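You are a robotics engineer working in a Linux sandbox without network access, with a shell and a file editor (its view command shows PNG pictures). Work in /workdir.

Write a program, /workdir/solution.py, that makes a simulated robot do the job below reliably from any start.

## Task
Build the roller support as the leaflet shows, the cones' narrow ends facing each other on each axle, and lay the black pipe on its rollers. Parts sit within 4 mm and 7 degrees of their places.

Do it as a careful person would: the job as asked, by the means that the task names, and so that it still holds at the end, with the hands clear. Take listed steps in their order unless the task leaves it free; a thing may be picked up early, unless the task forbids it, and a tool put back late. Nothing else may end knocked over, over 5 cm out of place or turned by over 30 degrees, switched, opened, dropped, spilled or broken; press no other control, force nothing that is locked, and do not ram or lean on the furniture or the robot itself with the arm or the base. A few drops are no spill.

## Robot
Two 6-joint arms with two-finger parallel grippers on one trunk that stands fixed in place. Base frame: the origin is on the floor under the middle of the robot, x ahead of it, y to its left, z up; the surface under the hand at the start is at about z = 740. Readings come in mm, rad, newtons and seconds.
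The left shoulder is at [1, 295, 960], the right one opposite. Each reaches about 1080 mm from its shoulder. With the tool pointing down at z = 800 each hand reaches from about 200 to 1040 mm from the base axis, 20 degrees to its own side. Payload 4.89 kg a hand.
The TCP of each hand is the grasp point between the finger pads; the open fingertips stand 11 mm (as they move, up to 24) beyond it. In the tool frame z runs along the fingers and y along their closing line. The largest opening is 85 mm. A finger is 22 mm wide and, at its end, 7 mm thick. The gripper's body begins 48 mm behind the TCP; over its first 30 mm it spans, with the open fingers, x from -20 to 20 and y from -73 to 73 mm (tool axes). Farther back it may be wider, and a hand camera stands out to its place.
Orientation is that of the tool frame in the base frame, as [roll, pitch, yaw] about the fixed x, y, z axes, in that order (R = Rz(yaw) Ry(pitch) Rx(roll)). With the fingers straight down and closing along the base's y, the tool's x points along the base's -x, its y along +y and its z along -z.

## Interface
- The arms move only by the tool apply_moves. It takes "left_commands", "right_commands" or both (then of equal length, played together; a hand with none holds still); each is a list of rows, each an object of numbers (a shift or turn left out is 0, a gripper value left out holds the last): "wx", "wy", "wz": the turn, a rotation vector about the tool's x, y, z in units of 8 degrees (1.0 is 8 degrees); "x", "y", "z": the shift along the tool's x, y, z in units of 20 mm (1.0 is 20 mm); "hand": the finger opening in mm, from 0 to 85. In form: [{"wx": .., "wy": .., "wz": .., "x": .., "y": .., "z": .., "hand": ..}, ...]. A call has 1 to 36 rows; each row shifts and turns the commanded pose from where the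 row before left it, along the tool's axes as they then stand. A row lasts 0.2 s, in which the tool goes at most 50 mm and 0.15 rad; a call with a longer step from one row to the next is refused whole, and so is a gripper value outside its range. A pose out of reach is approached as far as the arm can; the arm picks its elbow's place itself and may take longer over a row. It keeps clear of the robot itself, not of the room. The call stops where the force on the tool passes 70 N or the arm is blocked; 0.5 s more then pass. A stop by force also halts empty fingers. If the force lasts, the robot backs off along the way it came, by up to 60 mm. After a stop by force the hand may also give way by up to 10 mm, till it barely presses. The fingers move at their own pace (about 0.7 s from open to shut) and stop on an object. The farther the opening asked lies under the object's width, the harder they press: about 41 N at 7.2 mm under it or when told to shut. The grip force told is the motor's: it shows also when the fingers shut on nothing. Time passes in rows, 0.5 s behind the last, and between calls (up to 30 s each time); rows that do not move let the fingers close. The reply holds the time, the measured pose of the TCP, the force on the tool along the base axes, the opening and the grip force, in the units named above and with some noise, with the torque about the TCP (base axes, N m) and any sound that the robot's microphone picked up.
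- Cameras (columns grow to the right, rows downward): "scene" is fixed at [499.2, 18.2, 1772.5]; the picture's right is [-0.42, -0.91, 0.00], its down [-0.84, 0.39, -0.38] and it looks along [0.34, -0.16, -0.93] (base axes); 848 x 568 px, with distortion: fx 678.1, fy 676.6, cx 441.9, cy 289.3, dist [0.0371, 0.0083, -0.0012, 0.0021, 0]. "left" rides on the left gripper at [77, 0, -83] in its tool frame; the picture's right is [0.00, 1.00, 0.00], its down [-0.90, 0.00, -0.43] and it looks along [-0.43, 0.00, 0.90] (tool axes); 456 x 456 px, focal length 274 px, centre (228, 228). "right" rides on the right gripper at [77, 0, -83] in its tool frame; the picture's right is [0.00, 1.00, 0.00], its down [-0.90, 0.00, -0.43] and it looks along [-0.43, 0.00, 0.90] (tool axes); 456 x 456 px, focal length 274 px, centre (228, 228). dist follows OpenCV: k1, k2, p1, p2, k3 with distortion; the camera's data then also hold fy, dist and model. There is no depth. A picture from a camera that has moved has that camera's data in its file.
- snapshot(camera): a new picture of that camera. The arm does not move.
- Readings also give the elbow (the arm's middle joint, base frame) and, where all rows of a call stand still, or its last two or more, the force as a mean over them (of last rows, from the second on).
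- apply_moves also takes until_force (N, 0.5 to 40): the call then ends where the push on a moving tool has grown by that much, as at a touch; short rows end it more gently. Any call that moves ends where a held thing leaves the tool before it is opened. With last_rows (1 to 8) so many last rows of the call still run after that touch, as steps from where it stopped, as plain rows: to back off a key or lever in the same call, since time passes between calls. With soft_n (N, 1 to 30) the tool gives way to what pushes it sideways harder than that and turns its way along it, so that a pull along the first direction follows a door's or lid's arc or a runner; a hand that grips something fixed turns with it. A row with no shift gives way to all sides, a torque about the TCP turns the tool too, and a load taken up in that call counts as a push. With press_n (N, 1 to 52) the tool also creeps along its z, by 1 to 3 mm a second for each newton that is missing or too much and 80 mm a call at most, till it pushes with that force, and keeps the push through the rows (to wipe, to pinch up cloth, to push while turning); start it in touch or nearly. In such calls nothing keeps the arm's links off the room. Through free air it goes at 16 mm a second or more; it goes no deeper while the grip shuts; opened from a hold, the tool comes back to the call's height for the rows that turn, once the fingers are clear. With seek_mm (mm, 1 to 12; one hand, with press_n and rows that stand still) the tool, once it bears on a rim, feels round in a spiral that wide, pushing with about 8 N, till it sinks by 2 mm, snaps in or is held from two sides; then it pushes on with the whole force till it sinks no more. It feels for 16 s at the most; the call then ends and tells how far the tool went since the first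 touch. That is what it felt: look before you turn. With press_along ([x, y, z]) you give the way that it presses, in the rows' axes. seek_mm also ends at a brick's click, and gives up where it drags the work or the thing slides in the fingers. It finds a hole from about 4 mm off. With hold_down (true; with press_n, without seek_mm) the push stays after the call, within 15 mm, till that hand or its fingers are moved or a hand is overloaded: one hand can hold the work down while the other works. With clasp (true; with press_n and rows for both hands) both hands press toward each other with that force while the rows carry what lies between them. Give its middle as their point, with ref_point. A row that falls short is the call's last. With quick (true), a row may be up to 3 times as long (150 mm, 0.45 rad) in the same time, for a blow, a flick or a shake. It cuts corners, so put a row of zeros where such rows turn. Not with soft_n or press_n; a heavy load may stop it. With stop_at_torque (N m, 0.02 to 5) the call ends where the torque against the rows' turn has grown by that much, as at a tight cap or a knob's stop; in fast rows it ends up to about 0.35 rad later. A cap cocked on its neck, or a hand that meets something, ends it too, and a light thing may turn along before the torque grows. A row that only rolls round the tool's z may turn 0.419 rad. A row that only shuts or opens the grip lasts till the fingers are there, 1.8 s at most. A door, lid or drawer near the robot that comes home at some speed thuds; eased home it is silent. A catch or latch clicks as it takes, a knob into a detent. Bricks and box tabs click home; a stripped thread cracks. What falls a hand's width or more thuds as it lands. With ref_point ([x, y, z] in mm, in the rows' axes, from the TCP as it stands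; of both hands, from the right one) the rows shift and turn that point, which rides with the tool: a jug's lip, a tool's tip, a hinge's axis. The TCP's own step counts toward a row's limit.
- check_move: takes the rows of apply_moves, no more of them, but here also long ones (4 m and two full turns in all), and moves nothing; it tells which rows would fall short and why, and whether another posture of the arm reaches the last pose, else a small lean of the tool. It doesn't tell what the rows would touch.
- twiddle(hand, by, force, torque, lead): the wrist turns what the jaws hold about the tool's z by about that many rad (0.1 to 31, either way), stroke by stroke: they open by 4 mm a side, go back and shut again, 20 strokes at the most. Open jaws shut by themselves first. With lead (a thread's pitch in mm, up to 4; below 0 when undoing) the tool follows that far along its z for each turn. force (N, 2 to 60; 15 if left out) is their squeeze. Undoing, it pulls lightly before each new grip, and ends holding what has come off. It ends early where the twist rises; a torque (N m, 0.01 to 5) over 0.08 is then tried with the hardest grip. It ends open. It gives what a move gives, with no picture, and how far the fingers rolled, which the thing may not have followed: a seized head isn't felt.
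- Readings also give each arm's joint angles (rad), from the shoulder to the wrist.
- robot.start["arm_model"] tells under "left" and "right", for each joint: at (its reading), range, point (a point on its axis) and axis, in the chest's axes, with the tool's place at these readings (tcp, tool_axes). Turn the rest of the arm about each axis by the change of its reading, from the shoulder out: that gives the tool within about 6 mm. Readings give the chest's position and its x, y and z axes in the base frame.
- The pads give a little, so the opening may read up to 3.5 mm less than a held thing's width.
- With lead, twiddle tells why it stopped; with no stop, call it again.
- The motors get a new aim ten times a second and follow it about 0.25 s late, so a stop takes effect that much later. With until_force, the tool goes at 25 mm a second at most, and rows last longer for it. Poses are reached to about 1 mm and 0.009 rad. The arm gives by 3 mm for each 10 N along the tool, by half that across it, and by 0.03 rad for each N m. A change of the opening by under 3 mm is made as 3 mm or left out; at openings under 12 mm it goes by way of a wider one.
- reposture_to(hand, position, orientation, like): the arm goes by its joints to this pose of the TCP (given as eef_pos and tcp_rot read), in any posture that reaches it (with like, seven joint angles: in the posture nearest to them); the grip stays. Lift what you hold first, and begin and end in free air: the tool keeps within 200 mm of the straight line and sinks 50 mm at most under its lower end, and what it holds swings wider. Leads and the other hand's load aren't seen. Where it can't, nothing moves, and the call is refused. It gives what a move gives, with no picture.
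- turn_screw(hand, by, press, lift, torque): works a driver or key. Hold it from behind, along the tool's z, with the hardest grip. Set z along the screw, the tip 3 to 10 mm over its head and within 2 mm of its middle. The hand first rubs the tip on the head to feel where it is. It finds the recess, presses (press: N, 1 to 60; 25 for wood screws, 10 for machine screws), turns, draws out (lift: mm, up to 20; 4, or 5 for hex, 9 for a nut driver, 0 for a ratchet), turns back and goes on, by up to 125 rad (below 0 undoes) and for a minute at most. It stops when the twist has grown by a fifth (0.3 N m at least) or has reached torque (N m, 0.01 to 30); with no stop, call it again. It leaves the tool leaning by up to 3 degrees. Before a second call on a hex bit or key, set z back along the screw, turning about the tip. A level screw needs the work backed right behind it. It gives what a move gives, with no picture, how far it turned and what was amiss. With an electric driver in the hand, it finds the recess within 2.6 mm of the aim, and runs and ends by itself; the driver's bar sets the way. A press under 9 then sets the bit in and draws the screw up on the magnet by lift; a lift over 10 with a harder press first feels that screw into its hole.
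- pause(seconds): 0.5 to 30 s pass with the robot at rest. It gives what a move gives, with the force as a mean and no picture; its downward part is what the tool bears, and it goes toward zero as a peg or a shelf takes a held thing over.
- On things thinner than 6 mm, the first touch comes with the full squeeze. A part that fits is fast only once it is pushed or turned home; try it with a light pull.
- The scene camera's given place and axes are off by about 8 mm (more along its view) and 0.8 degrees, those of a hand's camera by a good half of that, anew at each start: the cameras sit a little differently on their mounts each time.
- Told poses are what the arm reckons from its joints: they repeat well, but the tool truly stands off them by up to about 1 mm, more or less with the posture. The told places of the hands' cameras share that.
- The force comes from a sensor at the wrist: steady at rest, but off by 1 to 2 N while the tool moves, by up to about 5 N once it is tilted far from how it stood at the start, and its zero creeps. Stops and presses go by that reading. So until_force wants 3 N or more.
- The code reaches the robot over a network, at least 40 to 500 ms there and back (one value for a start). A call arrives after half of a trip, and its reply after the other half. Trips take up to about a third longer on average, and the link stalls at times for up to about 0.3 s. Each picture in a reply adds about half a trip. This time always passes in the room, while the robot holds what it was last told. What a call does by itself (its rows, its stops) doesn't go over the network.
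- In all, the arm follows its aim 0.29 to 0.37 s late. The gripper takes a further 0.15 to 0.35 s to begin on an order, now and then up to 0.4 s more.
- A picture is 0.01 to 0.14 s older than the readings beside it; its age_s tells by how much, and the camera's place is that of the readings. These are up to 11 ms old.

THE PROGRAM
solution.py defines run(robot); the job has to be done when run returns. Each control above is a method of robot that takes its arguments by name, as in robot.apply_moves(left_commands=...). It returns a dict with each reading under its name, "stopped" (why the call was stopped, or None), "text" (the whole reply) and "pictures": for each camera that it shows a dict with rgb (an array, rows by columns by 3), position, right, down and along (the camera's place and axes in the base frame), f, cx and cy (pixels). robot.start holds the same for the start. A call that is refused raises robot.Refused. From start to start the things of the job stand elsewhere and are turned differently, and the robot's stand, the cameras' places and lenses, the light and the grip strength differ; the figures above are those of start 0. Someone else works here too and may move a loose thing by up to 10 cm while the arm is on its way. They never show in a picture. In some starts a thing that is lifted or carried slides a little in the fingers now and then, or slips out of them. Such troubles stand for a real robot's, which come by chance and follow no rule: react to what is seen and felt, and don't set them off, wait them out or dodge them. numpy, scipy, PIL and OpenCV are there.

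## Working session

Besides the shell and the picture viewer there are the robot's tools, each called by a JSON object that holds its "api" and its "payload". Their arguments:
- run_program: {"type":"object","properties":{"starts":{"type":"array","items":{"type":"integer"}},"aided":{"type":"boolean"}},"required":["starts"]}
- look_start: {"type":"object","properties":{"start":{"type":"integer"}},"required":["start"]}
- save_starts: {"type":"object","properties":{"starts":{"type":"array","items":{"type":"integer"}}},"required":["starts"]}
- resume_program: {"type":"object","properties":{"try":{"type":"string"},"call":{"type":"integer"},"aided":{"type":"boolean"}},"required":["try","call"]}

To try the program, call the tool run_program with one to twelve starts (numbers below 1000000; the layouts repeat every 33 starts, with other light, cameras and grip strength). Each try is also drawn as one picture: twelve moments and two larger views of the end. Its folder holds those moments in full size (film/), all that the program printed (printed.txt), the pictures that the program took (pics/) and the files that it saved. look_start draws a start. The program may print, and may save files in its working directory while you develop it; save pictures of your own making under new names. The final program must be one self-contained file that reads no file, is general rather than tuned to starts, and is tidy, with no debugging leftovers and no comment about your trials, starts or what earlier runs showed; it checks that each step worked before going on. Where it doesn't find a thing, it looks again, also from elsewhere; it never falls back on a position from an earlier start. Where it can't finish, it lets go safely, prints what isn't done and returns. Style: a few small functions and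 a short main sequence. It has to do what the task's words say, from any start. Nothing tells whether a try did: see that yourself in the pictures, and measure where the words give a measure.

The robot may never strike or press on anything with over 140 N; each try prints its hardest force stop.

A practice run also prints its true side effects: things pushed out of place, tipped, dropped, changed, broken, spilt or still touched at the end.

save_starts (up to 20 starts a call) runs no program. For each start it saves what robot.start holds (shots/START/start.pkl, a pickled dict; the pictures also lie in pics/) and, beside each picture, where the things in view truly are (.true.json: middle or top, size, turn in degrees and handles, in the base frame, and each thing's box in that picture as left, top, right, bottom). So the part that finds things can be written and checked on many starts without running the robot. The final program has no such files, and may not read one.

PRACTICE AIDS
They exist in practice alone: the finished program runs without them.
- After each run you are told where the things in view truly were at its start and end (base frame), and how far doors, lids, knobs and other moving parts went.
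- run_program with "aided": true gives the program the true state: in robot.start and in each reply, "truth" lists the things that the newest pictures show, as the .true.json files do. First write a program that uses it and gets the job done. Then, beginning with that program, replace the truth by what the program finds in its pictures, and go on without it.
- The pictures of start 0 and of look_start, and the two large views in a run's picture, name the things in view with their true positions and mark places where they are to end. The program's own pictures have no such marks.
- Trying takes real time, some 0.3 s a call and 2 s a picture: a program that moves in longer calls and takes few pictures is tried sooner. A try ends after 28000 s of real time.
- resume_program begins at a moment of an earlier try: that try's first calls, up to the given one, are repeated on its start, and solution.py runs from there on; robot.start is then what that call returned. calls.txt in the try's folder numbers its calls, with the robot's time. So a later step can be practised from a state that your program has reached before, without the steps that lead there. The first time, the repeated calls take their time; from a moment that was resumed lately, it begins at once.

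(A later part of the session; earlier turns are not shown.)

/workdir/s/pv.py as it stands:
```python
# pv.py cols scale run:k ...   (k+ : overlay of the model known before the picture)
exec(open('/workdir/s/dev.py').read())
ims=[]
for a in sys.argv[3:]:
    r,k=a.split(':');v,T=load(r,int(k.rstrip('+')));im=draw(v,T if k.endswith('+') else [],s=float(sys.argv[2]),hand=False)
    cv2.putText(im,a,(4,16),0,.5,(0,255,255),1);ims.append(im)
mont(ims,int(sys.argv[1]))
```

{"api": "run_program", "payload": {"starts": [1,2,3,5,6,7], "aided": true}}

```text
start 1: the program ran to its end; ended at 1168 s after 383 calls; force stops 0; side effects: none; picture: runs/023_start1/film.png
truly, at the start (base frame, mm): roller chair middle [740.0, 23.0, 774.0], turned -174.0 degrees; spacer sleeve middle [888.0, 247.0, 794.0], turned -90.0 degrees; cone roller middle [881.0, 185.0, 794.0], turned -90.0 degrees; cone roller middle [881.0, 105.0, 794.0], turned -90.0 degrees; spacer sleeve middle [888.0, 43.0, 794.0], turned -90.0 degrees; linch pin middle [690.0, 250.0, 774.0], turned -90.0 degrees; spacer sleeve middle [888.0, -323.0, 794.0], turned -90.0 degrees; cone roller middle [881.0, -385.0, 794.0], turned -90.0 degrees; cone roller middle [881.0, -465.0, 794.0], turned -90.0 degrees; spacer sleeve middle [888.0, -527.0, 794.0], turned -90.0 degrees; linch pin middle [750.0, 250.0, 774.0], turned -90.0 degrees; front cheek middle [705.0, 172.0, 769.0], turned -6.0 degrees; heating pipe middle [716.0, -410.0, 770.0], turned -180.0 degrees
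truly, at the end (base frame, mm): roller chair middle [740.0, 23.0, 774.0], turned -174.0 degrees; spacer sleeve middle [788.0, 41.0, 794.0], turned -174.0 degrees; cone roller middle [791.0, 17.0, 794.0], turned 6.0 degrees; cone roller middle [692.0, 6.0, 794.0], turned 6.0 degrees; spacer sleeve middle [797.0, -36.0, 794.0], turned -174.0 degrees; linch pin middle [690.0, 250.0, 774.0], turned -90.0 degrees; spacer sleeve middle [697.0, -47.0, 794.0], turned -174.0 degrees; cone roller middle [695.0, -23.0, 794.0], turned -174.0 degrees; cone roller middle [794.0, -13.0, 794.0], turned -174.0 degrees; spacer sleeve middle [689.0, 30.0, 794.0], turned -174.0 degrees; linch pin middle [750.0, 250.0, 774.0], turned -90.0 degrees; front cheek middle [824.0, -171.0, 769.0], turned 120.0 degrees; heating pipe middle [716.0, -410.0, 770.0], turned -180.0 degrees
Stopped, as no place was found to lay the cheek down. Not fitted: cheek, pin, pin, pipe

start 2: the program ran to its end; ended at 1487 s after 508 calls; force stops 0; side effects: none; picture: runs/023_start2/film.png
truly, at the start (base frame, mm): roller chair middle [791.0, -138.0, 774.0], turned 171.0 degrees; spacer sleeve middle [938.0, 197.0, 794.0], turned -90.0 degrees; cone roller middle [932.0, 135.0, 794.0], turned -90.0 degrees; cone roller middle [932.0, 55.0, 794.0], turned -90.0 degrees; spacer sleeve middle [937.0, -7.0, 794.0], turned -90.0 degrees; linch pin middle [740.0, 200.0, 774.0], turned -90.0 degrees; spacer sleeve middle [937.0, -373.0, 794.0], turned -90.0 degrees; cone roller middle [931.0, -435.0, 794.0], turned -90.0 degrees; cone roller middle [931.0, -515.0, 794.0], turned -90.0 degrees; spacer sleeve middle [937.0, -577.0, 794.0], turned -90.0 degrees; linch pin middle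 [800.0, 200.0, 774.0], turned -90.0 degrees; front cheek middle [780.0, 61.0, 769.0], turned -45.0 degrees; heating pipe middle [765.0, -460.0, 770.0], turned -180.0 degrees
truly, at the end (base frame, mm): roller chair middle [792.0, -134.0, 774.0], turned 173.0 degrees; spacer sleeve middle [843.0, -128.0, 794.0], turned 173.0 degrees; cone roller middle [840.0, -152.0, 794.0], turned -7.0 degrees; cone roller middle [741.0, -139.0, 794.0], turned -7.0 degrees; spacer sleeve middle [833.0, -205.0, 794.0], turned 173.0 degrees; linch pin middle [747.0, -93.0, 802.0], turned 173.0 degrees; spacer sleeve middle [734.0, -192.0, 794.0], turned 173.0 degrees; cone roller middle [737.0, -169.0, 794.0], turned 173.0 degrees; cone roller middle [836.0, -182.0, 794.0], turned 173.0 degrees; spacer sleeve middle [744.0, -115.0, 794.0], turned 173.0 degrees; linch pin middle [847.0, -107.0, 802.0], turned -53.0 degrees; front cheek middle [798.0, -96.0, 779.0], turned 173.0 degrees; heating pipe middle [789.0, -161.0, 835.0], turned -97.0 degrees

start 3: the program ran to its end; ended at 682 s after 239 calls; force stops 0; side effects: none; picture: runs/023_start3/film.png
truly, at the start (base frame, mm): roller chair middle [790.0, -149.0, 774.0], turned -102.0 degrees; spacer sleeve middle [888.0, 197.0, 794.0], turned -90.0 degrees; cone roller middle [882.0, 135.0, 794.0], turned -90.0 degrees; cone roller middle [882.0, 55.0, 794.0], turned -90.0 degrees; spacer sleeve middle [887.0, -7.0, 794.0], turned -90.0 degrees; linch pin middle [690.0, 200.0, 774.0], turned -90.0 degrees; spacer sleeve middle [887.0, -373.0, 794.0], turned -90.0 degrees; cone roller middle [881.0, -435.0, 794.0], turned -90.0 degrees; cone roller middle [881.0, -515.0, 794.0], turned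 -90.0 degrees; spacer sleeve middle [887.0, -577.0, 794.0], turned -90.0 degrees; linch pin middle [750.0, 200.0, 774.0], turned -90.0 degrees; front cheek middle [711.0, 51.0, 769.0], turned 148.0 degrees; heating pipe middle [715.0, -460.0, 770.0], turned -180.0 degrees
truly, at the end (base frame, mm): roller chair middle [790.0, -149.0, 774.0], turned -102.0 degrees; spacer sleeve middle [788.0, -98.0, 794.0], turned -102.0 degrees; cone roller middle [811.0, -103.0, 794.0], turned 78.0 degrees; cone roller middle [790.0, -200.0, 794.0], turned 78.0 degrees; spacer sleeve middle [864.0, -114.0, 794.0], turned -102.0 degrees; linch pin middle [781.0, -117.0, 774.0], turned 22.0 degrees; spacer sleeve middle [843.0, -212.0, 794.0], turned -102.0 degrees; cone roller middle [820.0, -207.0, 794.0], turned -102.0 degrees; cone roller middle [841.0, -109.0, 794.0], turned -102.0 degrees; spacer sleeve middle [767.0, -195.0, 794.0], turned -102.0 degrees; linch pin middle [750.0, 200.0, 774.0], turned -90.0 degrees; front cheek middle [747.0, -141.0, 779.0], turned -102.0 degrees; heating pipe middle [715.0, -460.0, 770.0], turned -180.0 degrees
Stopped, as no place was found to lay the pin down. Not fitted: pin, pin, pipe

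start 5: the program ran to its end; ended at 1746 s after 562 calls; force stops 0; side effects: none; picture: runs/023_start5/film.png
truly, at the start (base frame, mm): roller chair middle [817.0, -172.0, 774.0], turned -97.0 degrees; spacer sleeve middle [888.0, 247.0, 794.0], turned -90.0 degrees; cone roller middle [881.0, 185.0, 794.0], turned -90.0 degrees; cone roller middle [881.0, 105.0, 794.0], turned -90.0 degrees; spacer sleeve middle [888.0, 43.0, 794.0], turned -90.0 degrees; linch pin middle [690.0, 250.0, 774.0], turned -90.0 degrees; spacer sleeve middle [888.0, -323.0, 794.0], turned -90.0 degrees; cone roller middle [881.0, -385.0, 794.0], turned -90.0 degrees; cone roller middle [881.0, -465.0, 794.0], turned -90.0 degrees; spacer sleeve middle [888.0, -527.0, 794.0], turned -90.0 degrees; linch pin middle [750.0, 250.0, 774.0], turned -90.0 degrees; front cheek middle [647.0, -41.0, 769.0], turned -96.0 degrees; heating pipe middle [716.0, -410.0, 770.0], turned -180.0 degrees
truly, at the end (base frame, mm): roller chair middle [817.0, -173.0, 774.0], turned -97.0 degrees; spacer sleeve middle [808.0, -121.0, 794.0], turned -97.0 degrees; cone roller middle [833.0, -124.0, 794.0], turned 83.0 degrees; cone roller middle [822.0, -223.0, 794.0], turned 83.0 degrees; spacer sleeve middle [887.0, -131.0, 794.0], turned -97.0 degrees; linch pin middle [690.0, 250.0, 774.0], turned -90.0 degrees; spacer sleeve middle [875.0, -230.0, 794.0], turned -97.0 degrees; cone roller middle [851.0, -227.0, 794.0], turned -97.0 degrees; cone roller middle [863.0, -128.0, 794.0], turned -97.0 degrees; spacer sleeve middle [798.0, -221.0, 794.0], turned 83.0 degrees; linch pin middle [750.0, 250.0, 774.0], turned -90.0 degrees; front cheek middle [679.0, 33.0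, 769.0], turned -180.0 degrees; heating pipe middle [716.0, -410.0, 770.0], turned -180.0 degrees
Stopped, as a cheek could not be fitted. Not fitted: cheek, pin, pin, pipe

start 6: the program ran to its end; ended at 1688 s after 576 calls; force stops 0; side effects: none; picture: runs/023_start6/film.png
truly, at the start (base frame, mm): roller chair middle [861.0, -204.0, 774.0], turned -98.0 degrees; spacer sleeve middle [938.0, 197.0, 794.0], turned -90.0 degrees; cone roller middle [932.0, 135.0, 794.0], turned -90.0 degrees; cone roller middle [932.0, 55.0, 794.0], turned -90.0 degrees; spacer sleeve middle [937.0, -7.0, 794.0], turned -90.0 degrees; linch pin middle [740.0, 200.0, 774.0], turned -90.0 degrees; spacer sleeve middle [937.0, -373.0, 794.0], turned -90.0 degrees; cone roller middle [931.0, -435.0, 794.0], turned -90.0 degrees; cone roller middle [931.0, -515.0, 794.0], turned -90.0 degrees; spacer sleeve middle [937.0, -577.0, 794.0], turned -90.0 degrees; linch pin middle [800.0, 200.0, 774.0], turned -90.0 degrees; front cheek middle [736.0, 33.0, 769.0], turned -89.0 degrees; heating pipe middle [765.0, -460.0, 770.0], turned -180.0 degrees
truly, at the end (base frame, mm): roller chair middle [861.0, -204.0, 774.0], turned -98.0 degrees; spacer sleeve middle [855.0, -153.0, 794.0], turned -98.0 degrees; cone roller middle [879.0, -156.0, 794.0], turned 82.0 degrees; cone roller middle [865.0, -255.0, 794.0], turned 82.0 degrees; spacer sleeve middle [933.0, -164.0, 794.0], turned -98.0 degrees; linch pin middle [820.0, -248.0, 802.0], turned 6.0 degrees; spacer sleeve middle [918.0, -263.0, 794.0], turned -98.0 degrees; cone roller middle [895.0, -260.0, 794.0], turned -98.0 degrees; cone roller middle [909.0, -161.0, 794.0], turned -98.0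 degrees; spacer sleeve middle [841.0, -252.0, 794.0], turned -98.0 degrees; linch pin middle [834.0, -149.0, 802.0], turned -144.0 degrees; front cheek middle [822.0, -198.0, 779.0], turned -98.0 degrees; heating pipe middle [887.0, -207.0, 835.0], turned -9.0 degrees

start 7: the program ran to its end; ended at 861 s after 294 calls; force stops 0; side effects: none; picture: runs/023_start7/film.png
truly, at the start (base frame, mm): roller chair middle [766.0, -140.0, 774.0], turned 68.0 degrees; spacer sleeve middle [888.0, 247.0, 794.0], turned -90.0 degrees; cone roller middle [881.0, 185.0, 794.0], turned -90.0 degrees; cone roller middle [881.0, 105.0, 794.0], turned -90.0 degrees; spacer sleeve middle [888.0, 43.0, 794.0], turned -90.0 degrees; linch pin middle [690.0, 250.0, 774.0], turned -90.0 degrees; spacer sleeve middle [888.0, -323.0, 794.0], turned -90.0 degrees; cone roller middle [881.0, -385.0, 794.0], turned -90.0 degrees; cone roller middle [881.0, -465.0, 794.0], turned -90.0 degrees; spacer sleeve middle [888.0, -527.0, 794.0], turned -90.0 degrees; linch pin middle [750.0, 250.0, 774.0], turned -90.0 degrees; front cheek middle [662.0, 92.0, 769.0], turned 102.0 degrees; heating pipe middle [716.0, -410.0, 770.0], turned -180.0 degrees
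truly, at the end (base frame, mm): roller chair middle [766.0, -140.0, 774.0], turned 68.0 degrees; spacer sleeve middle [759.0, -191.0, 794.0], turned 68.0 degrees; cone roller middle [737.0, -182.0, 794.0], turned -112.0 degrees; cone roller middle [775.0, -89.0, 794.0], turned -112.0 degrees; spacer sleeve middle [687.0, -161.0, 794.0], turned 68.0 degrees; linch pin middle [817.0, -105.0, 802.0], turned -158.0 degrees; spacer sleeve middle [725.0, -69.0, 794.0], turned 68.0 degrees; cone roller middle [748.0, -78.0, 794.0], turned 68.0 degrees; cone roller middle [710.0, -170.0, 794.0], turned 68.0 degrees; spacer sleeve middle [797.0, -98.0, 794.0], turned 68.0 degrees; linch pin middle [779.0, -198.0, 802.0], turned -112.0 degrees; front cheek middle [803.0, -154.0, 779.0], turned 68.0 degrees; heating pipe middle [743.0, -130.0, 835.0], turned -22.0 degrees
```

```bash
cd /workdir/s; python3 chk.py 23 | cut -c1-175 | awk 'BEGIN{n=0} /^==/{n=0} {n++; if(n<32) print}'
```

```text
== 023_start1 BAD 1.0 1.2 1.1 1.1 1.4 1.0 1.2 1.1 249.1/-66 199.4/0 192.5/0 413.3/-6 Stopped, as no place was found to lay the cheek down. Not fitted: cheek, pin, pin, pipe
    214.3 c71  TROUBLE slide_home False
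    227.4 c75   search p21 chair 0.91 [747.3 -50.9 740.0 0 0 -83.8] None err[-0.7 -0.4 0.5] tilt0/0 2.4s
    245.2 c81   search p24 chair 0.94 [747.4 -50.8 740.0 0 0 -83.8] None err[-0.5 -0.3 0.5] tilt0/0 4.2s
    514.8 c173   see p45 bench 0.13[-0.1 0.4 0 0 0 0] 0.13[-0.1 0.4 0 0 0 0] ->  TROUBLE not seen
    514.8 c173  TROUBLE line_up False
    527.2 c177   search p47 chair 0.94 [747.4 -50.8 740.0 0 0 -83.9] None err[-0.5 -0.3 0.5] tilt0/0 4.4s
    547.0 c183   search p50 chair 0.94 [747.4 -50.7 740.0 0 0 -83.8] None err[-0.5 -0.3 0.5] tilt0/0 6.7s
    665.0 c226  TROUBLE slide_home False
    675.5 c230   search p62 chair 0.87 [747.4 -50.5 740.0 0 0 -83.8] None err[-0.6 -0.1 0.5] tilt0/0 3.5s
    694.7 c236   search p65 chair 0.80 [747.5 -50.7 740.0 0 0 -83.8] None err[-0.5 -0.3 0.5] tilt0/0 5.4s
    713.2 c242  TROUBLE slide_home False
    723.7 c246   search p69 chair 0.86 [747.2 -50.6 740.0 0 0 -83.8] None err[-0.7 -0.2 0.5] tilt0/0 3.5s
    742.6 c252   search p72 chair 0.82 [747.6 -50.7 740.0 0 0 -83.8] None err[-0.4 -0.2 0.5] tilt0/0 5.2s
    800.2 c273  TROUBLE slide_home False
    810.7 c277   search p80 chair 0.84 [747.3 -50.7 740.0 0 0 -83.8] None err[-0.7 -0.3 0.5] tilt0/0 3.5s
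    829.7 c283   search p83 chair 0.66 [747.5 -50.9 740.0 0 0 -83.8] None err[-0.4 -0.4 0.5] tilt0/0 5.7s
    848.1 c289  TROUBLE slide_home False
    858.7 c293   search p87 chair 0.84 [747.5 -50.7 740.0 0 0 -83.8] None err[-0.5 -0.3 0.5] tilt0/0 3.3s
    877.5 c299   search p90 chair 0.66 [747.4 -50.8 740.0 0 0 -83.7] None err[-0.6 -0.4 0.5] tilt0/0 5.8s
    942.2 c321  TROUBLE slide_home False
    953.7 c325   search p98 chair 0.72 [748.3 -51.1 740.0 0 0 -83.3] None err[-0.4 -0.7 0.5] tilt0/0 3.4s
    972.6 c331   search p101 chair 0.38 [748.5 -51.7 740.0 0 0 -83.5] None err[0.2 -1.2 0.5] tilt0/0 6.0s
    990.0 c335   search p103 chair 0.39 [747.3 -52.8 740.0 0 0 -82.9] None err[-1.8 -2.4 0.5] tilt0/0 3.8s
   1009.5 c341   search p106 chair 0.37 [748.2 -51.7 740.0 0 0 -83.6] None err[0 -1.2 0.5] tilt0/0 5.8s
   1026.6 c345   search p108 chair 0.64 [748.2 -52.0 740.0 0 0 -83.9] None err[0.4 -1.5 0.5] tilt0/0 5.2s
   1047.2 c351   search p111 chair 0.44 [748.6 -51.7 740.0 0 0 -83.6] None err[0.3 -1.2 0.5] tilt0/0 6.1s
   1058.6 c353   see p112 chair 0.22[0 -0.1 0 0 0 0] 0.20[0.1 -0.2 0 0 0 -0.1] -> err[0.3 -1.2 0.5] tilt0/0 TROUBLE not seen
   1058.6 c353  TROUBLE line_up False
   1069.5 c357   search p114 chair 0.75 [748.5 -50.9 740.0 0 0 -83.2] None err[-0.2 -0.5 0.5] tilt0/0 3.6s
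   1088.7 c363   search p117 chair 0.40 [748.5 -51.7 740.0 0 0 -83.5] None err[0.1 -1.3 0.5] tilt0/0 5.6s
== 023_start2 OK  1.2 1.3 1.1 1.7 1.0 1.4 1.0 1.3 1.9/0 0.4/4 2.0/6 1.4/-90 
    518.8 c180  TROUBLE slide_home False
    529.1 c184   search p45 chair 0.85 [780.0 -211.4 740.0 0 0 -98.6] None err[0.1 -0.3 0.5] tilt0/0 3.7s
    548.0 c190   search p48 chair 0.82 [780.0 -211.3 740.0 0 0 -98.7] None err[0.1 -0.3 0.5] tilt0/0 5.7s
    566.4 c196  TROUBLE slide_home False
    576.8 c200   search p52 chair 0.86 [780.0 -211.0 740.0 0 0 -98.6] None err[0.1 0 0.5] tilt0/0 3.6s
    595.7 c206   search p55 chair 0.88 [780.0 -211.3 740.0 0 0 -98.6] None err[0.1 -0.3 0.5] tilt0/0 5.5s
    660.4 c228  TROUBLE slide_home False
    671.0 c232   search p63 chair 0.80 [780.0 -210.7 740.0 0 0 -98.9] None err[0.3 0.3 0.5] tilt0/0 3.8s
    690.2 c238   search p66 chair 0.74 [779.7 -210.6 740.0 0 0 -98.8] None err[0 0.5 0.5] tilt0/0 5.8s
    709.7 c244  TROUBLE slide_home False
    720.2 c248   search p70 chair 0.78 [779.9 -210.9 740.0 0 0 -98.9] None err[0.3 0.1 0.5] tilt0/0 3.1s
    738.6 c254   search p73 chair 0.78 [779.7 -210.6 740.0 0 0 -98.8] None err[0 0.5 0.5] tilt0/0 5.4s
    803.3 c276  TROUBLE slide_home False
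    814.0 c280   search p81 chair 0.86 [780.2 -211.3 740.0 0 0 -98.6] None err[0.3 -0.3 0.5] tilt0/0 3.3s
    832.5 c286   search p84 chair 0.92 [780.1 -211.4 740.0 0 0 -98.7] None err[0.2 -0.3 0.5] tilt0/0 5.5s
    857.4 c293  TROUBLE slide_home False
    868.2 c297   search p88 chair 0.86 [780.0 -211.4 740.0 0 0 -98.7] None err[0.1 -0.3 0.5] tilt0/0 3.5s
    887.0 c303   search p91 chair 0.92 [780.1 -211.3 740.0 0 0 -98.6] None err[0.2 -0.2 0.5] tilt0/0 5.3s
    934.4 c320   STOP right row 5 (right hand): the held thing left the tool; the comma [796.9, 69.3, 887.1] F [-0.3, 1.0, 0.3] w 0.0
    934.4 c320  TROUBLE in travel Missing the cheek is not where it was
    947.1 c326   search p97 chair 0.96 [780.0 -211.2 740.0 0 0 -98.7] None err[0.1 -0.1 0.5] tilt0/0 4.0s
    966.4 c332   search p100 chair 0.98 [780.3 -211.4 740.0 0 0 -98.6] None err[0.3 -0.3 0.5] tilt0/0 7.7s
    987.1 c337   search p102 cheek 0.96 [796.4 17.4 743.0 89.7 8.6 8.6] None err[0.5 0.6 0] tilt90/90 2.2s
   1004.5 c343   search p105 cheek 0.91 [796.6 17.5 743.0 89.7 8.5 8.5] None err[0.7 0.7 0] tilt90/90 4.1s
   1067.9 c359   see p109 cheek 0.09[0 -0.1 0 0 0 0] 0.13[0 -0.5 -11.4 -0.9 0 0] -> err[43.3 -0.6 1.0] tilt90/90 TROUBLE not seen
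   1067.9 c359  TROUBLE in put Missing the cheek is not where it was
   1081.2 c364   search p111 chair 0.96 [780.1 -211.5 740.0 0 0 -98.6] None err[0.2 -0.5 0.5] tilt0/0 3.8s
   1100.4 c370   search p114 chair 0.98 [780.0 -211.4 740.0 0 0 -98.7] None err[0.1 -0.3 0.5] tilt0/0 7.6s
   1121.0 c375   search p116 cheek 0.87 [668.9 111.5 815.0 127.1 0.4 -127.1] None err[0.4 0.6 0] tilt90/90 2.0s
   1138.2 c381   search p119 cheek 0.95 [669.1 111.6 815.0 127.2 0.2 -127.2] None err[0.7 0.7 0] tilt90/90 4.3s
== 023_start3 BAD 1.2 1.1 1.2 1.2 1.1 1.2 1.0 1.2 5.0/0 86.5/180 39.9/180 328.3/-78 Stopped, as no place was found to lay the pin down. Not fitted: pin, pin, pipe
    458.6 c173  TROUBLE slide_home False
    469.7 c177   search p45 chair 0.88 [863.1 -163.8 740.0 0 0 -12.0] None err[0.8 0.6 0.5] tilt0/0 5.1s
    490.2 c183   search p48 chair 0.79 [862.4 -163.5 740.0 0 0 -12.0] None err[0.1 0.8 0.5] tilt0/0 6.2s
    555.4 c204  TROUBLE approach False
    555.4 c204  TROUBLE line_up False
    564.8 c208   search p55 chair 0.97 [863.0 -163.9 740.0 0 0 -12.0] None err[0.7 0.6 0.5] tilt0/0 5.7s
    585.9 c214   search p58 chair 0.95 [862.6 -163.6 740.0 0 0 -12.1] None err[0.4 0.8 0.5] tilt0/0 7.6s
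    609.5 c221  TROUBLE slide_home False
    619.2 c225   search p62 chair 0.95 [863.2 -163.9 740.0 0 0 -12.1] None err[0.9 0.6 0.5] tilt0/0 5.5s
    640.1 c231   search p65 chair 0.95 [862.8 -164.0 740.0 0 0 -12.0] None err[0.6 0.5 0.5] tilt0/0 8.3s
    640.1 c231  TROUBLE in deliver Trouble no place was found to lay the pin down
== 023_start5 BAD 1.2 1.2 1.3 1.3 1.4 1.6 1.0 2.5 224.7/-83 469.9/0 372.1/0 274.0/-83 Stopped, as a cheek could not be fitted. Not fitted: cheek, pin, pin, pipe
    379.4 c142  TROUBLE slide_home False
    391.5 c146   search p37 chair 0.92 [890.9 -181.4 740.0 0 0 -7.0] None err[0.5 -0.4 0.5] tilt0/0 4.2s
    410.7 c152   search p40 chair 0.94 [891.0 -181.1 740.0 0 0 -7.0] None err[0.6 -0.1 0.5] tilt0/0 6.5s
    431.9 c159  TROUBLE slide_home False
    443.8 c163   search p44 chair 0.92 [891.0 -181.4 740.0 0 0 -7.0] None err[0.7 -0.4 0.5] tilt0/0 4.3s
    463.1 c169   search p47 chair 0.92 [890.9 -181.3 740.0 0 0 -7.0] None err[0.5 -0.3 0.5] tilt0/0 6.8s
    597.9 c221   STOP right row 14 (right hand): the held thing left the tool; the comm [706.3, -97.2, 887.8] F [0.2, 0.0, -0.2] w 0.0
    597.9 c221  TROUBLE in travel Missing the cheek is not where it was
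    607.7 c227   search p61 chair 0.88 [890.9 -181.4 740.0 0 0 -7.1] None err[0.5 -0.3 0.5] tilt0/0 4.8s
    627.5 c233   search p64 chair 0.85 [891.1 -181.5 740.0 0 0 -7.1] None err[0.8 -0.4 0.5] tilt0/0 8.1s
    646.5 c237   search p66 cheek 0.46 [754.5 -80.6 786.8 26.2 -30.2 -79.2] None err[-9.1 -4.7 15.7] tilt91/37 4.2s
    665.6 c243   search p69 cheek 0.26 [790.0 -169.0 795.2 -1.0 0.5 82.8] chair err[-7.8 -93.5 12.6] tilt91/1 6.8s
    683.4 c247   search p71 cheek 0.40 [791.8 -169.2 794.6 -0.3 0.6 82.8] chair err[-6.1 -93.6 12.2] tilt91/1 4.6s
    702.9 c253   search p74 cheek 0.81 [799.3 -73.4 751.4 61.4 75.6 67.8] None err[-0.3 1.0 -1.8] tilt91/90 6.7s
    740.2 c259  TROUBLE approach False
    743.0 c260  TROUBLE approach False
    744.5 c261  TROUBLE in take Missing the cheek is not where it was
    756.1 c267   search p77 chair 0.88 [890.8 -181.6 740.0 0 0 -7.1] None err[0.5 -0.5 0.5] tilt0/0 4.2s
    775.3 c273   search p80 chair 0.87 [891.0 -181.2 740.0 0 0 -7.0] None err[0.6 -0.1 0.5] tilt0/0 7.7s
    793.9 c277   search p82 cheek 0.50 [790.0 -168.7 795.3 -0.6 1.8 82.6] chair err[-11.2 -95.3 14.0] tilt91/2 4.8s
    813.7 c283   search p85 cheek 0.84 [802.6 -71.6 751.6 61.5 76.4 68.4] None err[0.1 0.5 -0.4] tilt91/90 7.2s
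    849.1 c289  TROUBLE approach False
    851.8 c290  TROUBLE approach False
    854.1 c291  TROUBLE in take Missing the cheek is not where it was
    868.7 c297   search p88 chair 0.86 [890.9 -181.4 740.0 0 0 -7.1] None err[0.6 -0.3 0.5] tilt0/0 4.4s
    888.0 c303   search p91 chair 0.87 [891.0 -181.2 740.0 0 0 -7.0] None err[0.7 -0.2 0.5] tilt0/0 8.1s
    907.0 c307   search p93 cheek 0.46 [790.8 -168.9 794.9 -0.2 0.1 83.8] chair err[-14.1 -95.5 13.3] tilt92/0 4.9s
    926.9 c313   search p96 cheek 0.22 [790.3 -168.3 794.4 -1.1 1.1 82.6] chair err[-14.7 -94.9 12.9] tilt92/1 7.4s
    945.2 c317   search p98 cheek 0.36 [791.0 -168.4 794.4 -1.5 1.9 82.9] chair err[-14.0 -95.3 12.9] tilt92/2 4.2s
    964.4 c323   search p101 cheek 0.49 [803.7 -49.8 750.0 62.0 77.9 68.5] None err[-2.5 22.1 -1.6] tilt92/92 7.2s
== 023_start6 OK  1.2 1.3 1.3 1.4 1.0 1.0 1.1 1.1 1.4/0 0.9/6 0.9/6 1.0/89 
    283.7 c103  TROUBLE slide_home False
    295.3 c107   search p29 chair 0.85 [934.6 -214.7 740.0 0 0 -8.4] None err[0.5 0.1 0.5] tilt0/0 2.6s
    313.1 c113   search p32 chair 0.89 [934.5 -214.4 740.0 0 0 -8.4] None err[0.4 0.3 0.5] tilt0/0 5.3s
    437.8 c155  TROUBLE slide_home False
    449.4 c159   search p44 chair 0.93 [934.3 -214.3 740.0 0 0 -8.4] None err[0.2 0.5 0.5] tilt0/0 3.9s
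    468.8 c165   search p47 chair 0.96 [934.3 -214.3 740.0 0 0 -8.4] None err[0.2 0.4 0.5] tilt0/0 5.6s
    639.2 c224  TROUBLE slide_home False
    649.6 c228   search p63 chair 0.91 [934.3 -214.5 740.0 0 0 -8.4] None err[0.2 0.3 0.5] tilt0/0 3.9s
    668.8 c234   search p66 chair 0.82 [934.0 -214.4 740.0 0 0 -8.3] None err[-0.1 0.3 0.5] tilt0/0 5.8s
    690.1 c240  TROUBLE slide_home False
    700.3 c244   search p70 chair 0.92 [934.2 -214.7 740.0 0 0 -8.4] None err[0.1 0.2 0.5] tilt0/0 3.3s
    718.8 c250   search p73 chair 0.81 [934.1 -214.3 740.0 0 0 -8.4] None err[0 0.4 0.5] tilt0/0 4.9s
    782.7 c272  TROUBLE slide_home False
    795.7 c276   search p81 chair 0.86 [934.3 -214.6 740.0 0 0 -8.5] None err[0.2 0.3 0.5] tilt0/0 4.2s
    815.2 c282   search p84 chair 0.90 [934.2 -214.3 740.0 0 0 -8.5] None err[0.1 0.6 0.5] tilt0/0 6.0s
    833.4 c288  TROUBLE slide_home False
    846.4 c292   search p88 chair 0.87 [934.4 -214.8 740.0 0 0 -8.6] None err[0.3 0.1 0.5] tilt0/0 4.4s
    866.1 c298   search p91 chair 0.87 [934.4 -214.3 740.0 0 0 -8.5] None err[0.3 0.6 0.5] tilt0/0 5.6s
    936.5 c322  TROUBLE slide_home False
    946.4 c326   search p99 chair 0.86 [934.3 -214.5 740.0 0 0 -8.4] None err[0.2 0.3 0.5] tilt0/0 3.7s
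    965.4 c332   search p102 chair 0.71 [934.2 -214.4 740.0 0 0 -8.4] None err[0.1 0.4 0.5] tilt0/0 5.8s
    987.2 c338  TROUBLE slide_home False
    997.2 c342   search p106 chair 0.86 [934.3 -214.5 740.0 0 0 -8.4] None err[0.2 0.3 0.5] tilt0/0 4.2s
   1016.7 c348   search p109 chair 0.71 [934.0 -214.5 740.0 0 0 -8.4] None err[-0.1 0.3 0.5] tilt0/0 5.3s
   1084.2 c370  TROUBLE slide_home False
   1097.2 c374   search p117 chair 0.83 [934.4 -214.9 740.0 0 0 -8.6] None err[0.4 0.2 0.5] tilt0/0 4.2s
   1116.7 c380   search p120 chair 0.97 [934.1 -214.3 740.0 0 0 -8.5] None err[0 0.6 0.5] tilt0/0 5.3s
   1134.9 c386  TROUBLE slide_home False
   1147.8 c390   search p124 chair 0.92 [934.4 -214.7 740.0 0 0 -8.5] None err[0.3 0.2 0.5] tilt0/0 4.3s
   1167.3 c396   search p127 chair 0.97 [934.3 -214.5 740.0 0 0 -8.5] None err[0.2 0.5 0.5] tilt0/0 5.3s
== 023_start7 OK  1.2 1.4 1.7 1.6 1.2 1.0 1.1 1.1 1.6/0 1.8/6 1.6/5 1.3/-90 
    119.3 c38   see p12 sleeve 0.11[1.4 0 0 0 0 0] 0.16[2.1 1.1 0 0.1 -0.1 0.3] -> err[-0.2 0.8 -0.1] tilt90/90 TROUBLE not seen
    119.3 c38  TROUBLE in put Missing the sleeve is not where it was
    130.8 c43   search p14 chair 0.93 [698.8 -111.2 740.0 0 0 157.6] None err[1.1 0.7 0.5] tilt0/0 2.1s
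    149.8 c49   search p17 chair 0.87 [698.6 -111.0 740.0 0 0 157.7] None err[0.9 0.9 0.5] tilt0/0 3.1s
    165.0 c53   search p19 sleeve 0.78 [726.1 -68.4 794.0 -0.4 0.9 157.7] chair err[1.1 0.6 0] tilt90/90 0.9s
    182.6 c59   search p22 sleeve 0.77 [725.9 -68.4 794.6 -0.2 2.5 158.2] chair err[0.9 0.6 0.6] tilt90/90 1.4s
    591.9 c196  TROUBLE slide_home False
    607.0 c201   search p55 chair 0.96 [698.6 -111.0 740.0 0 0 157.6] None err[1.0 0.9 0.5] tilt0/0 4.3s
    628.0 c207   search p58 chair 0.92 [698.9 -111.2 740.0 0 0 157.6] None err[1.2 0.7 0.5] tilt0/0 6.4s
```

```bash
cd /workdir/runs; for d in 023_*; do echo == $d; awk '/PLAN/{p=$0} /held p/{h=$0} /STOP/{s=$0} /slide_home False/{split(p,a," "); key=a[1]; if(key!=last){print a[4],a[5],a[7],"|",substr(h,index(h,"held"),110); print "      ",substr(s,1,12), substr(s,index(s,"hand)")+6,22), substr(s,index(s,"[")), "row", substr(s,index(s,"row")+4,2)}; last=key}' $d/log.txt | head -12; done
```

```text
== 023_start1
cone right 0.3 | held p19 cone 0.88[0.5 -0.1 -1.8 0 1.6 0] 1  err[0 1.2 1.5] tilt88/90
        213.1 c70    the force on the tool [685.1, 69.3, 798.3] F [-0.1, -1.0, 1.6] w 49.7 row 9 
cheek right 0.5 | held p60 cheek 0.76[0 0.2 -3.1 0 -0.6 0] 1  err[0 -0.5 -0.3] tilt0/0
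        663.9 c225   the force on the tool [733.6, 69.7, 795.3] F [1.7, 1.5, -2.4] w 6.0 row 9 
cheek right 1.0 | held p78 cheek 0.82[0 0.3 -0.2 0 0.5 0] 1  err[-0.8 -0.1 -4.4] tilt1/0
        799.0 c272   the force on the tool [734.4, 72.4, 795.1] F [-1.0, 2.2, -3.0] w 6.0 row 8 
cheek left 1.7 | held p96 cheek 0.84[-0.3 0.6 -1.3 0 -1.2 0] 1  err[0.1 -0.4 -3.8] tilt0/0
        941.0 c320   the force on the tool [735.7, 72.2, 793.8] F [1.6, -0.6, -0.5] w 6.0 row 8 
== 023_start2
cheek right 0.6 | held p43 cheek 0.84[0.1 -0.3 -2.7 0 -0.1 0] 1  err[-0.4 0.2 -0.1] tilt0/0
        517.0 c179   the force on the tool [795.3, -104.6, 794.6] F [0.8, 1.4, -3.3] w 6.1 row 3 
cheek left 0.8 | held p61 cheek 0.88[0.5 1.1 1.4 0 0.3 0] 1  err[0.4 -0.2 -3.2] tilt0/0
        659.3 c227   the force on the tool [800.2, -89.4, 794.0] F [-0.5, 0.9, -1.7] w 6.1 row 8 
cheek right 0.9 | held p79 cheek 0.83[-0.3 0.2 0.7 0 -0.3 0] 1  err[0.3 0.6 -4.0] tilt0/0
        802.0 c275   the force on the tool [798.6, -88.9, 794.4] F [-0.6, 2.0, -1.5] w 6.1 row 8 
cheek right 6.4 | held p122 cheek 0.74[0.1 -0.2 -2.4 0 0 0] 1  err[0.3 0.3 0] tilt0/0
       1191.6 c396   the force on the tool [797.8, -99.9, 800.8] F [-1.4, 5.0, -0.1] w 6.1 row 5 
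pin left 2.6 | held p139 pin 0.54[1.8 0.4 0 0 0 0] 5  err[-0.1 -1.8 -0.8] tilt179/180
       1336.1 c448   the force on the tool [747.9, -84.7, 853.9] F [0.5, 0.3, 1.3] w 16.0 row 8 
== 023_start3
cheek right 0.2 | held p43 cheek 0.89[0.1 0.3 -0.6 0 0.1 0] 1  err[-0.6 1.6 -4.4] tilt0/0
        457.5 c172   the force on the tool [740.7, -138.6, 796.0] F [-0.8, -0.3, -1.8] w 6.0 row 6 
pin right 3.0 | held p60 pin 0.51[0.3 -0.2 -0.1 0 0 0] 5  err[5.6 -1.9 6.7] tilt179/180
        608.6 c220   the force on the tool [753.0, -193.8, 861.6] F [-0.4, 0.0, 1.6] w 14.1 row 5 
== 023_start5
sleeve right 2.6 | held p35 sleeve 0.56[-0.3 -0.2 0 0 0 0] 5  err[2.5 -0.6 -1.7] tilt100/90
        378.1 c141   the force on the tool [752.4, -214.2, 803.5] F [-0.7, -0.1, -0.8] w 22.7 row 10
cheek right 6.5 | held p158 cheek 0.83[0 0.2 0 0 0.3 0] 1  err[1.2 12.5 -6.0] tilt2/0
       1500.2 c477   the force on the tool [767.1, -166.4, 804.3] F [-3.5, 1.7, -2.1] w 6.1 row 7 
cheek right 0.2 | held p176 cheek 0.89[-0.2 0.6 1.0 0 -0.8 0] 1  err[0.3 -0.6 -4.6] tilt0/0
       1637.0 c524   the force on the tool [767.1, -166.8, 792.5] F [-1.5, -0.1, -1.7] w 6.1 row 7 
== 023_start6
cone right 4.3 | held p27 cone 0.78[0 -0.2 -0.6 0 -0.4 0] 1  err[-0.3 -0.5 0] tilt90/90
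        282.4 c102   the force on the tool [791.7, -247.0, 805.5] F [0.9, 0.3, -0.2] w 49.6 row 10
cone right 5.1 | held p42 cone 0.76[-0.5 -0.3 -1.1 0 -0.6 0] 1  err[-0.7 -0.8 0.8] tilt90/90
        436.7 c154   the force on the tool [805.9, -147.9, 802.9] F [0.8, 0.3, 0.0] w 49.6 row 8 
cheek right 0.2 | held p61 cheek 0.92[-0.1 0.2 0 0 -0.5 0] 1  err[0 0.7 -3.3] tilt1/0
        638.1 c223   the force on the tool [812.4, -195.4, 795.0] F [-0.8, 0.2, -0.9] w 6.0 row 7 
cheek right 0.5 | held p79 cheek 0.92[0.1 -0.2 0.8 0 -0.5 0] 1  err[-0.2 -0.6 -3.7] tilt1/0
        781.6 c271   the force on the tool [811.7, -196.4, 792.9] F [0.4, 0.1, -1.7] w 6.0 row 7 
cheek right 1.5 | held p97 cheek 0.82[0.3 0.3 0.3 0 0.5 0] 1  err[-0.6 0.2 -2.7] tilt1/0
        934.8 c321   the force on the tool [827.6, -199.6, 790.4] F [0.8, 0.5, -2.3] w 6.0 row 3 
cheek right 1.8 | held p115 cheek 0.88[0.6 0 0.3 0 0.5 0] 1  err[0 0.3 -2.9] tilt0/0
       1083.1 c369   the force on the tool [814.9, -195.6, 792.2] F [-0.2, -0.3, -3.9] w 6.0 row 9 
== 023_start7
sleeve right 3.7 | held p53 sleeve 0.74[-0.2 0 0 0 0 0] 1  err[-1.6 0.7 -0.7] tilt87/90
        590.3 c195   the force on the tool [801.3, -207.5, 797.3] F [-0.1, 0.1, -3.2] w 22.8 row 10
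```

```bash
cd /workdir/runs; grep -n -A12 "PLAN cheek" 023_start6/log.txt | head -14 | cut -c1-200;  grep -n -A8 "PLAN cheek" 019_start4/log.txt | head -10 | cut -c1-200; sed -n '218,226p' 023_start6/calls.txt | cut -c1-400
```

```text
96: 606.5 c212 PLAN cheek right cost 0.2 hold 0 from [750.5 34.9 785.0] to [837.1 -200.3 795.7] held [0 0 -2.0] axis [-1.0 0 0] 1.1s
97- 612.3 c214   see p59 cheek 0.80[-0.3 0.8 0 0 0 -0.2] 0.90[-1.2 0.8 0 0 0 -0.2] -> err[-0.3 1.3 0.5] tilt0/0 
98- 630.4 c220   held p60 cheek 0.91[-0.6 1.0 -3.5 0 -0.6 0] 1 SLID [0 -0.6 0] [0.6 0 3.5] err[0 0.4 -3.3] tilt0/1
99- 630.4 c220   see p60 chair 0.58[-0.6 -0.3 0 0 0 -0.1] 0.60[-0.7 -0.3 0 0 0 -0.2] -> err[0.3 0 0.5] tilt0/0 
100- 636.0 c222   held p61 cheek 0.92[-0.1 0.2 0 0 -0.5 0] 1  err[0 0.7 -3.3] tilt1/0
101- 638.1 c223   STOP right row 7 (right hand): the force on the tool changed by as muc [812.4, -195.4, 795.0] F [-0.8, 0.2, -0.9] w 6.0
102- 639.2 c224  TROUBLE slide_home False
103- 649.6 c228   search p63 chair 0.91 [934.3 -214.5 740.0 0 0 -8.4] None err[0.2 0.3 0.5] tilt0/0 3.9s
104- 668.8 c234   search p66 chair 0.82 [934.0 -214.4 740.0 0 0 -8.3] None err[-0.1 0.3 0.5] tilt0/0 5.8s
105- 681.2 c236   held p67 cheek 0.91[-0.3 0.5 -0.2 0 -0.2 0] 1  err[-0.3 0.3 -3.2] tilt0/0
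106- 681.2 c236   see p67 chair 0.61[0.4 -0.3 0 0 0 -0.1] 0.60[0.5 -0.4 0 0 0 -0.2] -> err[0.3 0.2 0.5] tilt0/0 
107- 686.7 c238   held p68 cheek 0.91[-0.1 0.3 -0.1 0 -0.3 0] 1  err[0.2 0.7 -2.4] tilt1/0
108- 689.0 c239   STOP right row 8 (right hand): the force on the tool changed by as muc [812.3, -194.3, 795.8] F [-0.4, 0.7, -2.9] w 6.0
--
74: 464.2 c167 PLAN cheek right cost 0.4 from [726.0 115.9 785.0] to [799.2 -133.9 795.7] held [0 0 -2.0] axis [1.0 0 0] 0.2s
75- 474.5 c170   see p41 cheek 0.89[0.6 -0.3 0 0 0 0] 0.89[0.8 -0.3 0 0 0 -0.1] -> err[0.8 0.9 0.5] tilt0/0
76- 494.8 c176   see p42 cheek HELD 0.87[0 0 0 0 0.1 0]err[-1.1 -0.2 -0.2] tilt0/0 0.87[-0.9 0 -2.2 0 -0.9 0]err[-1.7 0 -2.4] tilt0/1 -> 
77- 494.8 c176   see p42 chair 0.61[0.5 -0.9 0 0 0 -0.1] 0.60[0.5 -1.1 0 0 0 -0.2] -> err[-0.4 0.4 0.5] tilt0/0
78- 500.7 c178   see p43 cheek HELD 0.76[0 0 0 0 0 0]err[-1.2 -0.1 -0.4] tilt0/0 0.77[-0.1 0 -1.7 0 -1.1 0]err[-1.1 -0.2 -2.1] tilt0/1 -> 
79- 507.9 c181   STOP right row 10 (right hand): the force on the tool changed by as mu [798.8, -134.4, 793.6] F [0.8, 0.7, -2.4] w 6.0
80- 507.9 c181   slide True F [0.8, 0.7, -2.4] off [0.1 0 -0.2] axis [1.0 0 0]
81- 513.4 c185   see p44 cheek 0.83[2.1 0 0 0 0 0.1] 0.82[0.3 0 0.2 0 -2.0 0.1] -> err[0.9 -0.2 1.0] tilt0/0
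82- 513.4 c185 PLAN pin right cost 3.1 from [691.3 249.6 774.5] to [754.8 -107.5 802.0] held [4.7 0 31.3] axis [0.3 0 1.0] 2.4s
218 623.4 s apply_moves
219 630.4 s apply_moves
220 630.5 s snapshot
221 636.0 s apply_moves
222 636.1 s snapshot
223 638.1 s apply_moves
224 639.2 s apply_moves
225 644.7 s apply_moves
226 644.8 s snapshot
```

```bash
cd /workdir/runs; sed -n '/PLAN cheek/,$p' 023_start3/log.txt | grep -v "search.*chair" | cut -c1-185 | head -36; tail -8 023_start1/log.txt | cut -c1-185; cd ../s; python3 pv.py 3 1 23.6:60+ 23.3:52+ 23.3:53+ 23.1:100+ 23.1:112+ 23.5:74+
```

```text
 428.4 c161 PLAN cheek right cost 0.2 hold 0 from [705.6 40.5 785.0] to [766.6 -143.4 795.7] held [0 0 -2.0] axis [-1.0 0 0] 1.2s
 432.6 c163   see p41 cheek 0.30[0 -0.8 0 0 0 -0.1] 0.93[-1.6 -1.9 0 0 0 0.9] -> err[-0.4 0.7 0.5] tilt0/0 
 449.8 c169   held p42 cheek 0.90[0.4 0.2 -4.2 0 0.5 0] 1 SLID [0 0.5 0] [-0.4 0 4.2] err[-0.3 0.7 -4.1] tilt0/0
 449.8 c169   see p42 chair 0.56[-0.7 -0.4 0 0 0 -0.2] 0.58[-0.8 -0.6 0 0 0 -0.4] -> err[0.4 0.6 0.5] tilt0/0 
 455.5 c171   held p43 cheek 0.89[0.1 0.3 -0.6 0 0.1 0] 1  err[-0.6 1.6 -4.4] tilt0/0
 457.5 c172   STOP right row 6 (right hand): the force on the tool changed by as muc [740.7, -138.6, 796.0] F [-0.8, -0.3, -1.8] w 6.0
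 458.6 c173  TROUBLE slide_home False
 502.8 c185   held p49 cheek 0.88[0.3 0.2 -3.2 0 0.2 0] 1  err[-0.4 1.5 -0.8] tilt0/0
 502.8 c185   see p49 chair 0.55[0.2 -0.2 0 0 0 -0.1] 0.56[0.2 -0.4 0 0 0 -0.2] -> err[0.3 0.7 0.5] tilt0/0 
 508.4 c187   held p50 cheek 0.88[-0.1 0.3 -3.2 0 -0.1 0] 1  err[0.1 1.8 -0.5] tilt1/0
 514.9 c190   STOP right row 8 (right hand): the force on the tool changed by as muc [765.3, -143.9, 796.6] F [-1.9, -0.1, -0.7] w 6.0
 514.9 c190   home F [-1.9, -0.1, -0.7] off [-0.3 -0.7 -0.9] axis [1.0 0 0]
 520.0 c194   see p51 cheek 0.74[0 0.3 0 0 0 -0.1] 0.78[-0.1 0.3 -0.1 0.2 0.9 -0.1] -> err[-0.8 1.1 0.3] tilt0/0 
 520.0 c194 PLAN pin right cost 3.0 hold 0 from [698.0 203.0 774.5] to [745.4 -190.0 802.0] held [-10.5 0 27.8] axis [-0.1 0 1.0] 2.9s
 529.4 c196   see p52 pin 0.11[-0.2 0 0 0 0 0] 0.68[-6.3 -0.1 -2.9 0 -3.3 0] -> err[4.3 0.8 6.8] tilt180/177 
 551.9 c203   held p53 pin 0.38[1.8 -0.4 -0.1 0 0 0] 5  err[-5.5 1.8 6.6] tilt176/180
 551.9 c203   see p53 chair 0.74[0.2 0 0 0 0 0] 0.74[0.2 -0.2 0 0 0 0] -> err[0.3 0.5 0.5] tilt0/0 
 555.4 c204   STOP right row 9 (right hand): the force on the tool changed by as muc [738.1, -188.4, 868.6] F [-1.0, 0.1, 0.9] w 14.7
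 555.4 c204  TROUBLE approach False
 555.4 c204  TROUBLE line_up False
 603.0 c217   held p59 pin 0.57[0.7 0 0.1 0 0 0] 5  err[4.8 -2.1 6.5] tilt179/180
 603.0 c217   see p59 chair 0.60[0.4 -0.4 0 0 0 0.1] 0.57[0.5 -0.4 0 0 0 0.2] -> err[0.6 0.3 0.5] tilt0/0 
 606.7 c219   held p60 pin 0.51[0.3 -0.2 -0.1 0 0 0] 5  err[5.6 -1.9 6.7] tilt179/180
 608.6 c220   STOP right row 5 (right hand): the force on the tool changed by as muc [753.0, -193.8, 861.6] F [-0.4, 0.0, 1.6] w 14.1
 609.5 c221  TROUBLE slide_home False
 640.1 c231  TROUBLE in deliver Trouble no place was found to lay the pin down
 672.8 c234   STOP right row 34 (right hand): the force on the tool changed by as mu [788.6, -146.1, 808.0] F [0.5, -0.7, 0.9] w 14.1
1105.5 c367   search p119 chair 0.35 [747.4 -52.5 740.0 0 0 -82.9] None err[-1.7 -2.1 0.5] tilt0/0 4.0s
1125.0 c373   search p122 chair 0.49 [748.3 -51.3 740.0 0 0 -83.5] None err[0 -0.9 0.5] tilt0/0 4.9s
1125.0 c373  TROUBLE travel False
1125.0 c373  TROUBLE line_up False
1136.7 c375   held p123 cheek 0.87[0.5 0.2 -9.7 0 -5.6 0] 1 SLID [0 -5.6 0] [2.4 0 9.4] err[-0.1 -0.3 -3.4] tilt3/6
1138.1 c376  TROUBLE approach False
1138.1 c376  TROUBLE line_up False
1138.1 c376  TROUBLE in deliver Trouble no place was found to lay the cheek down
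```

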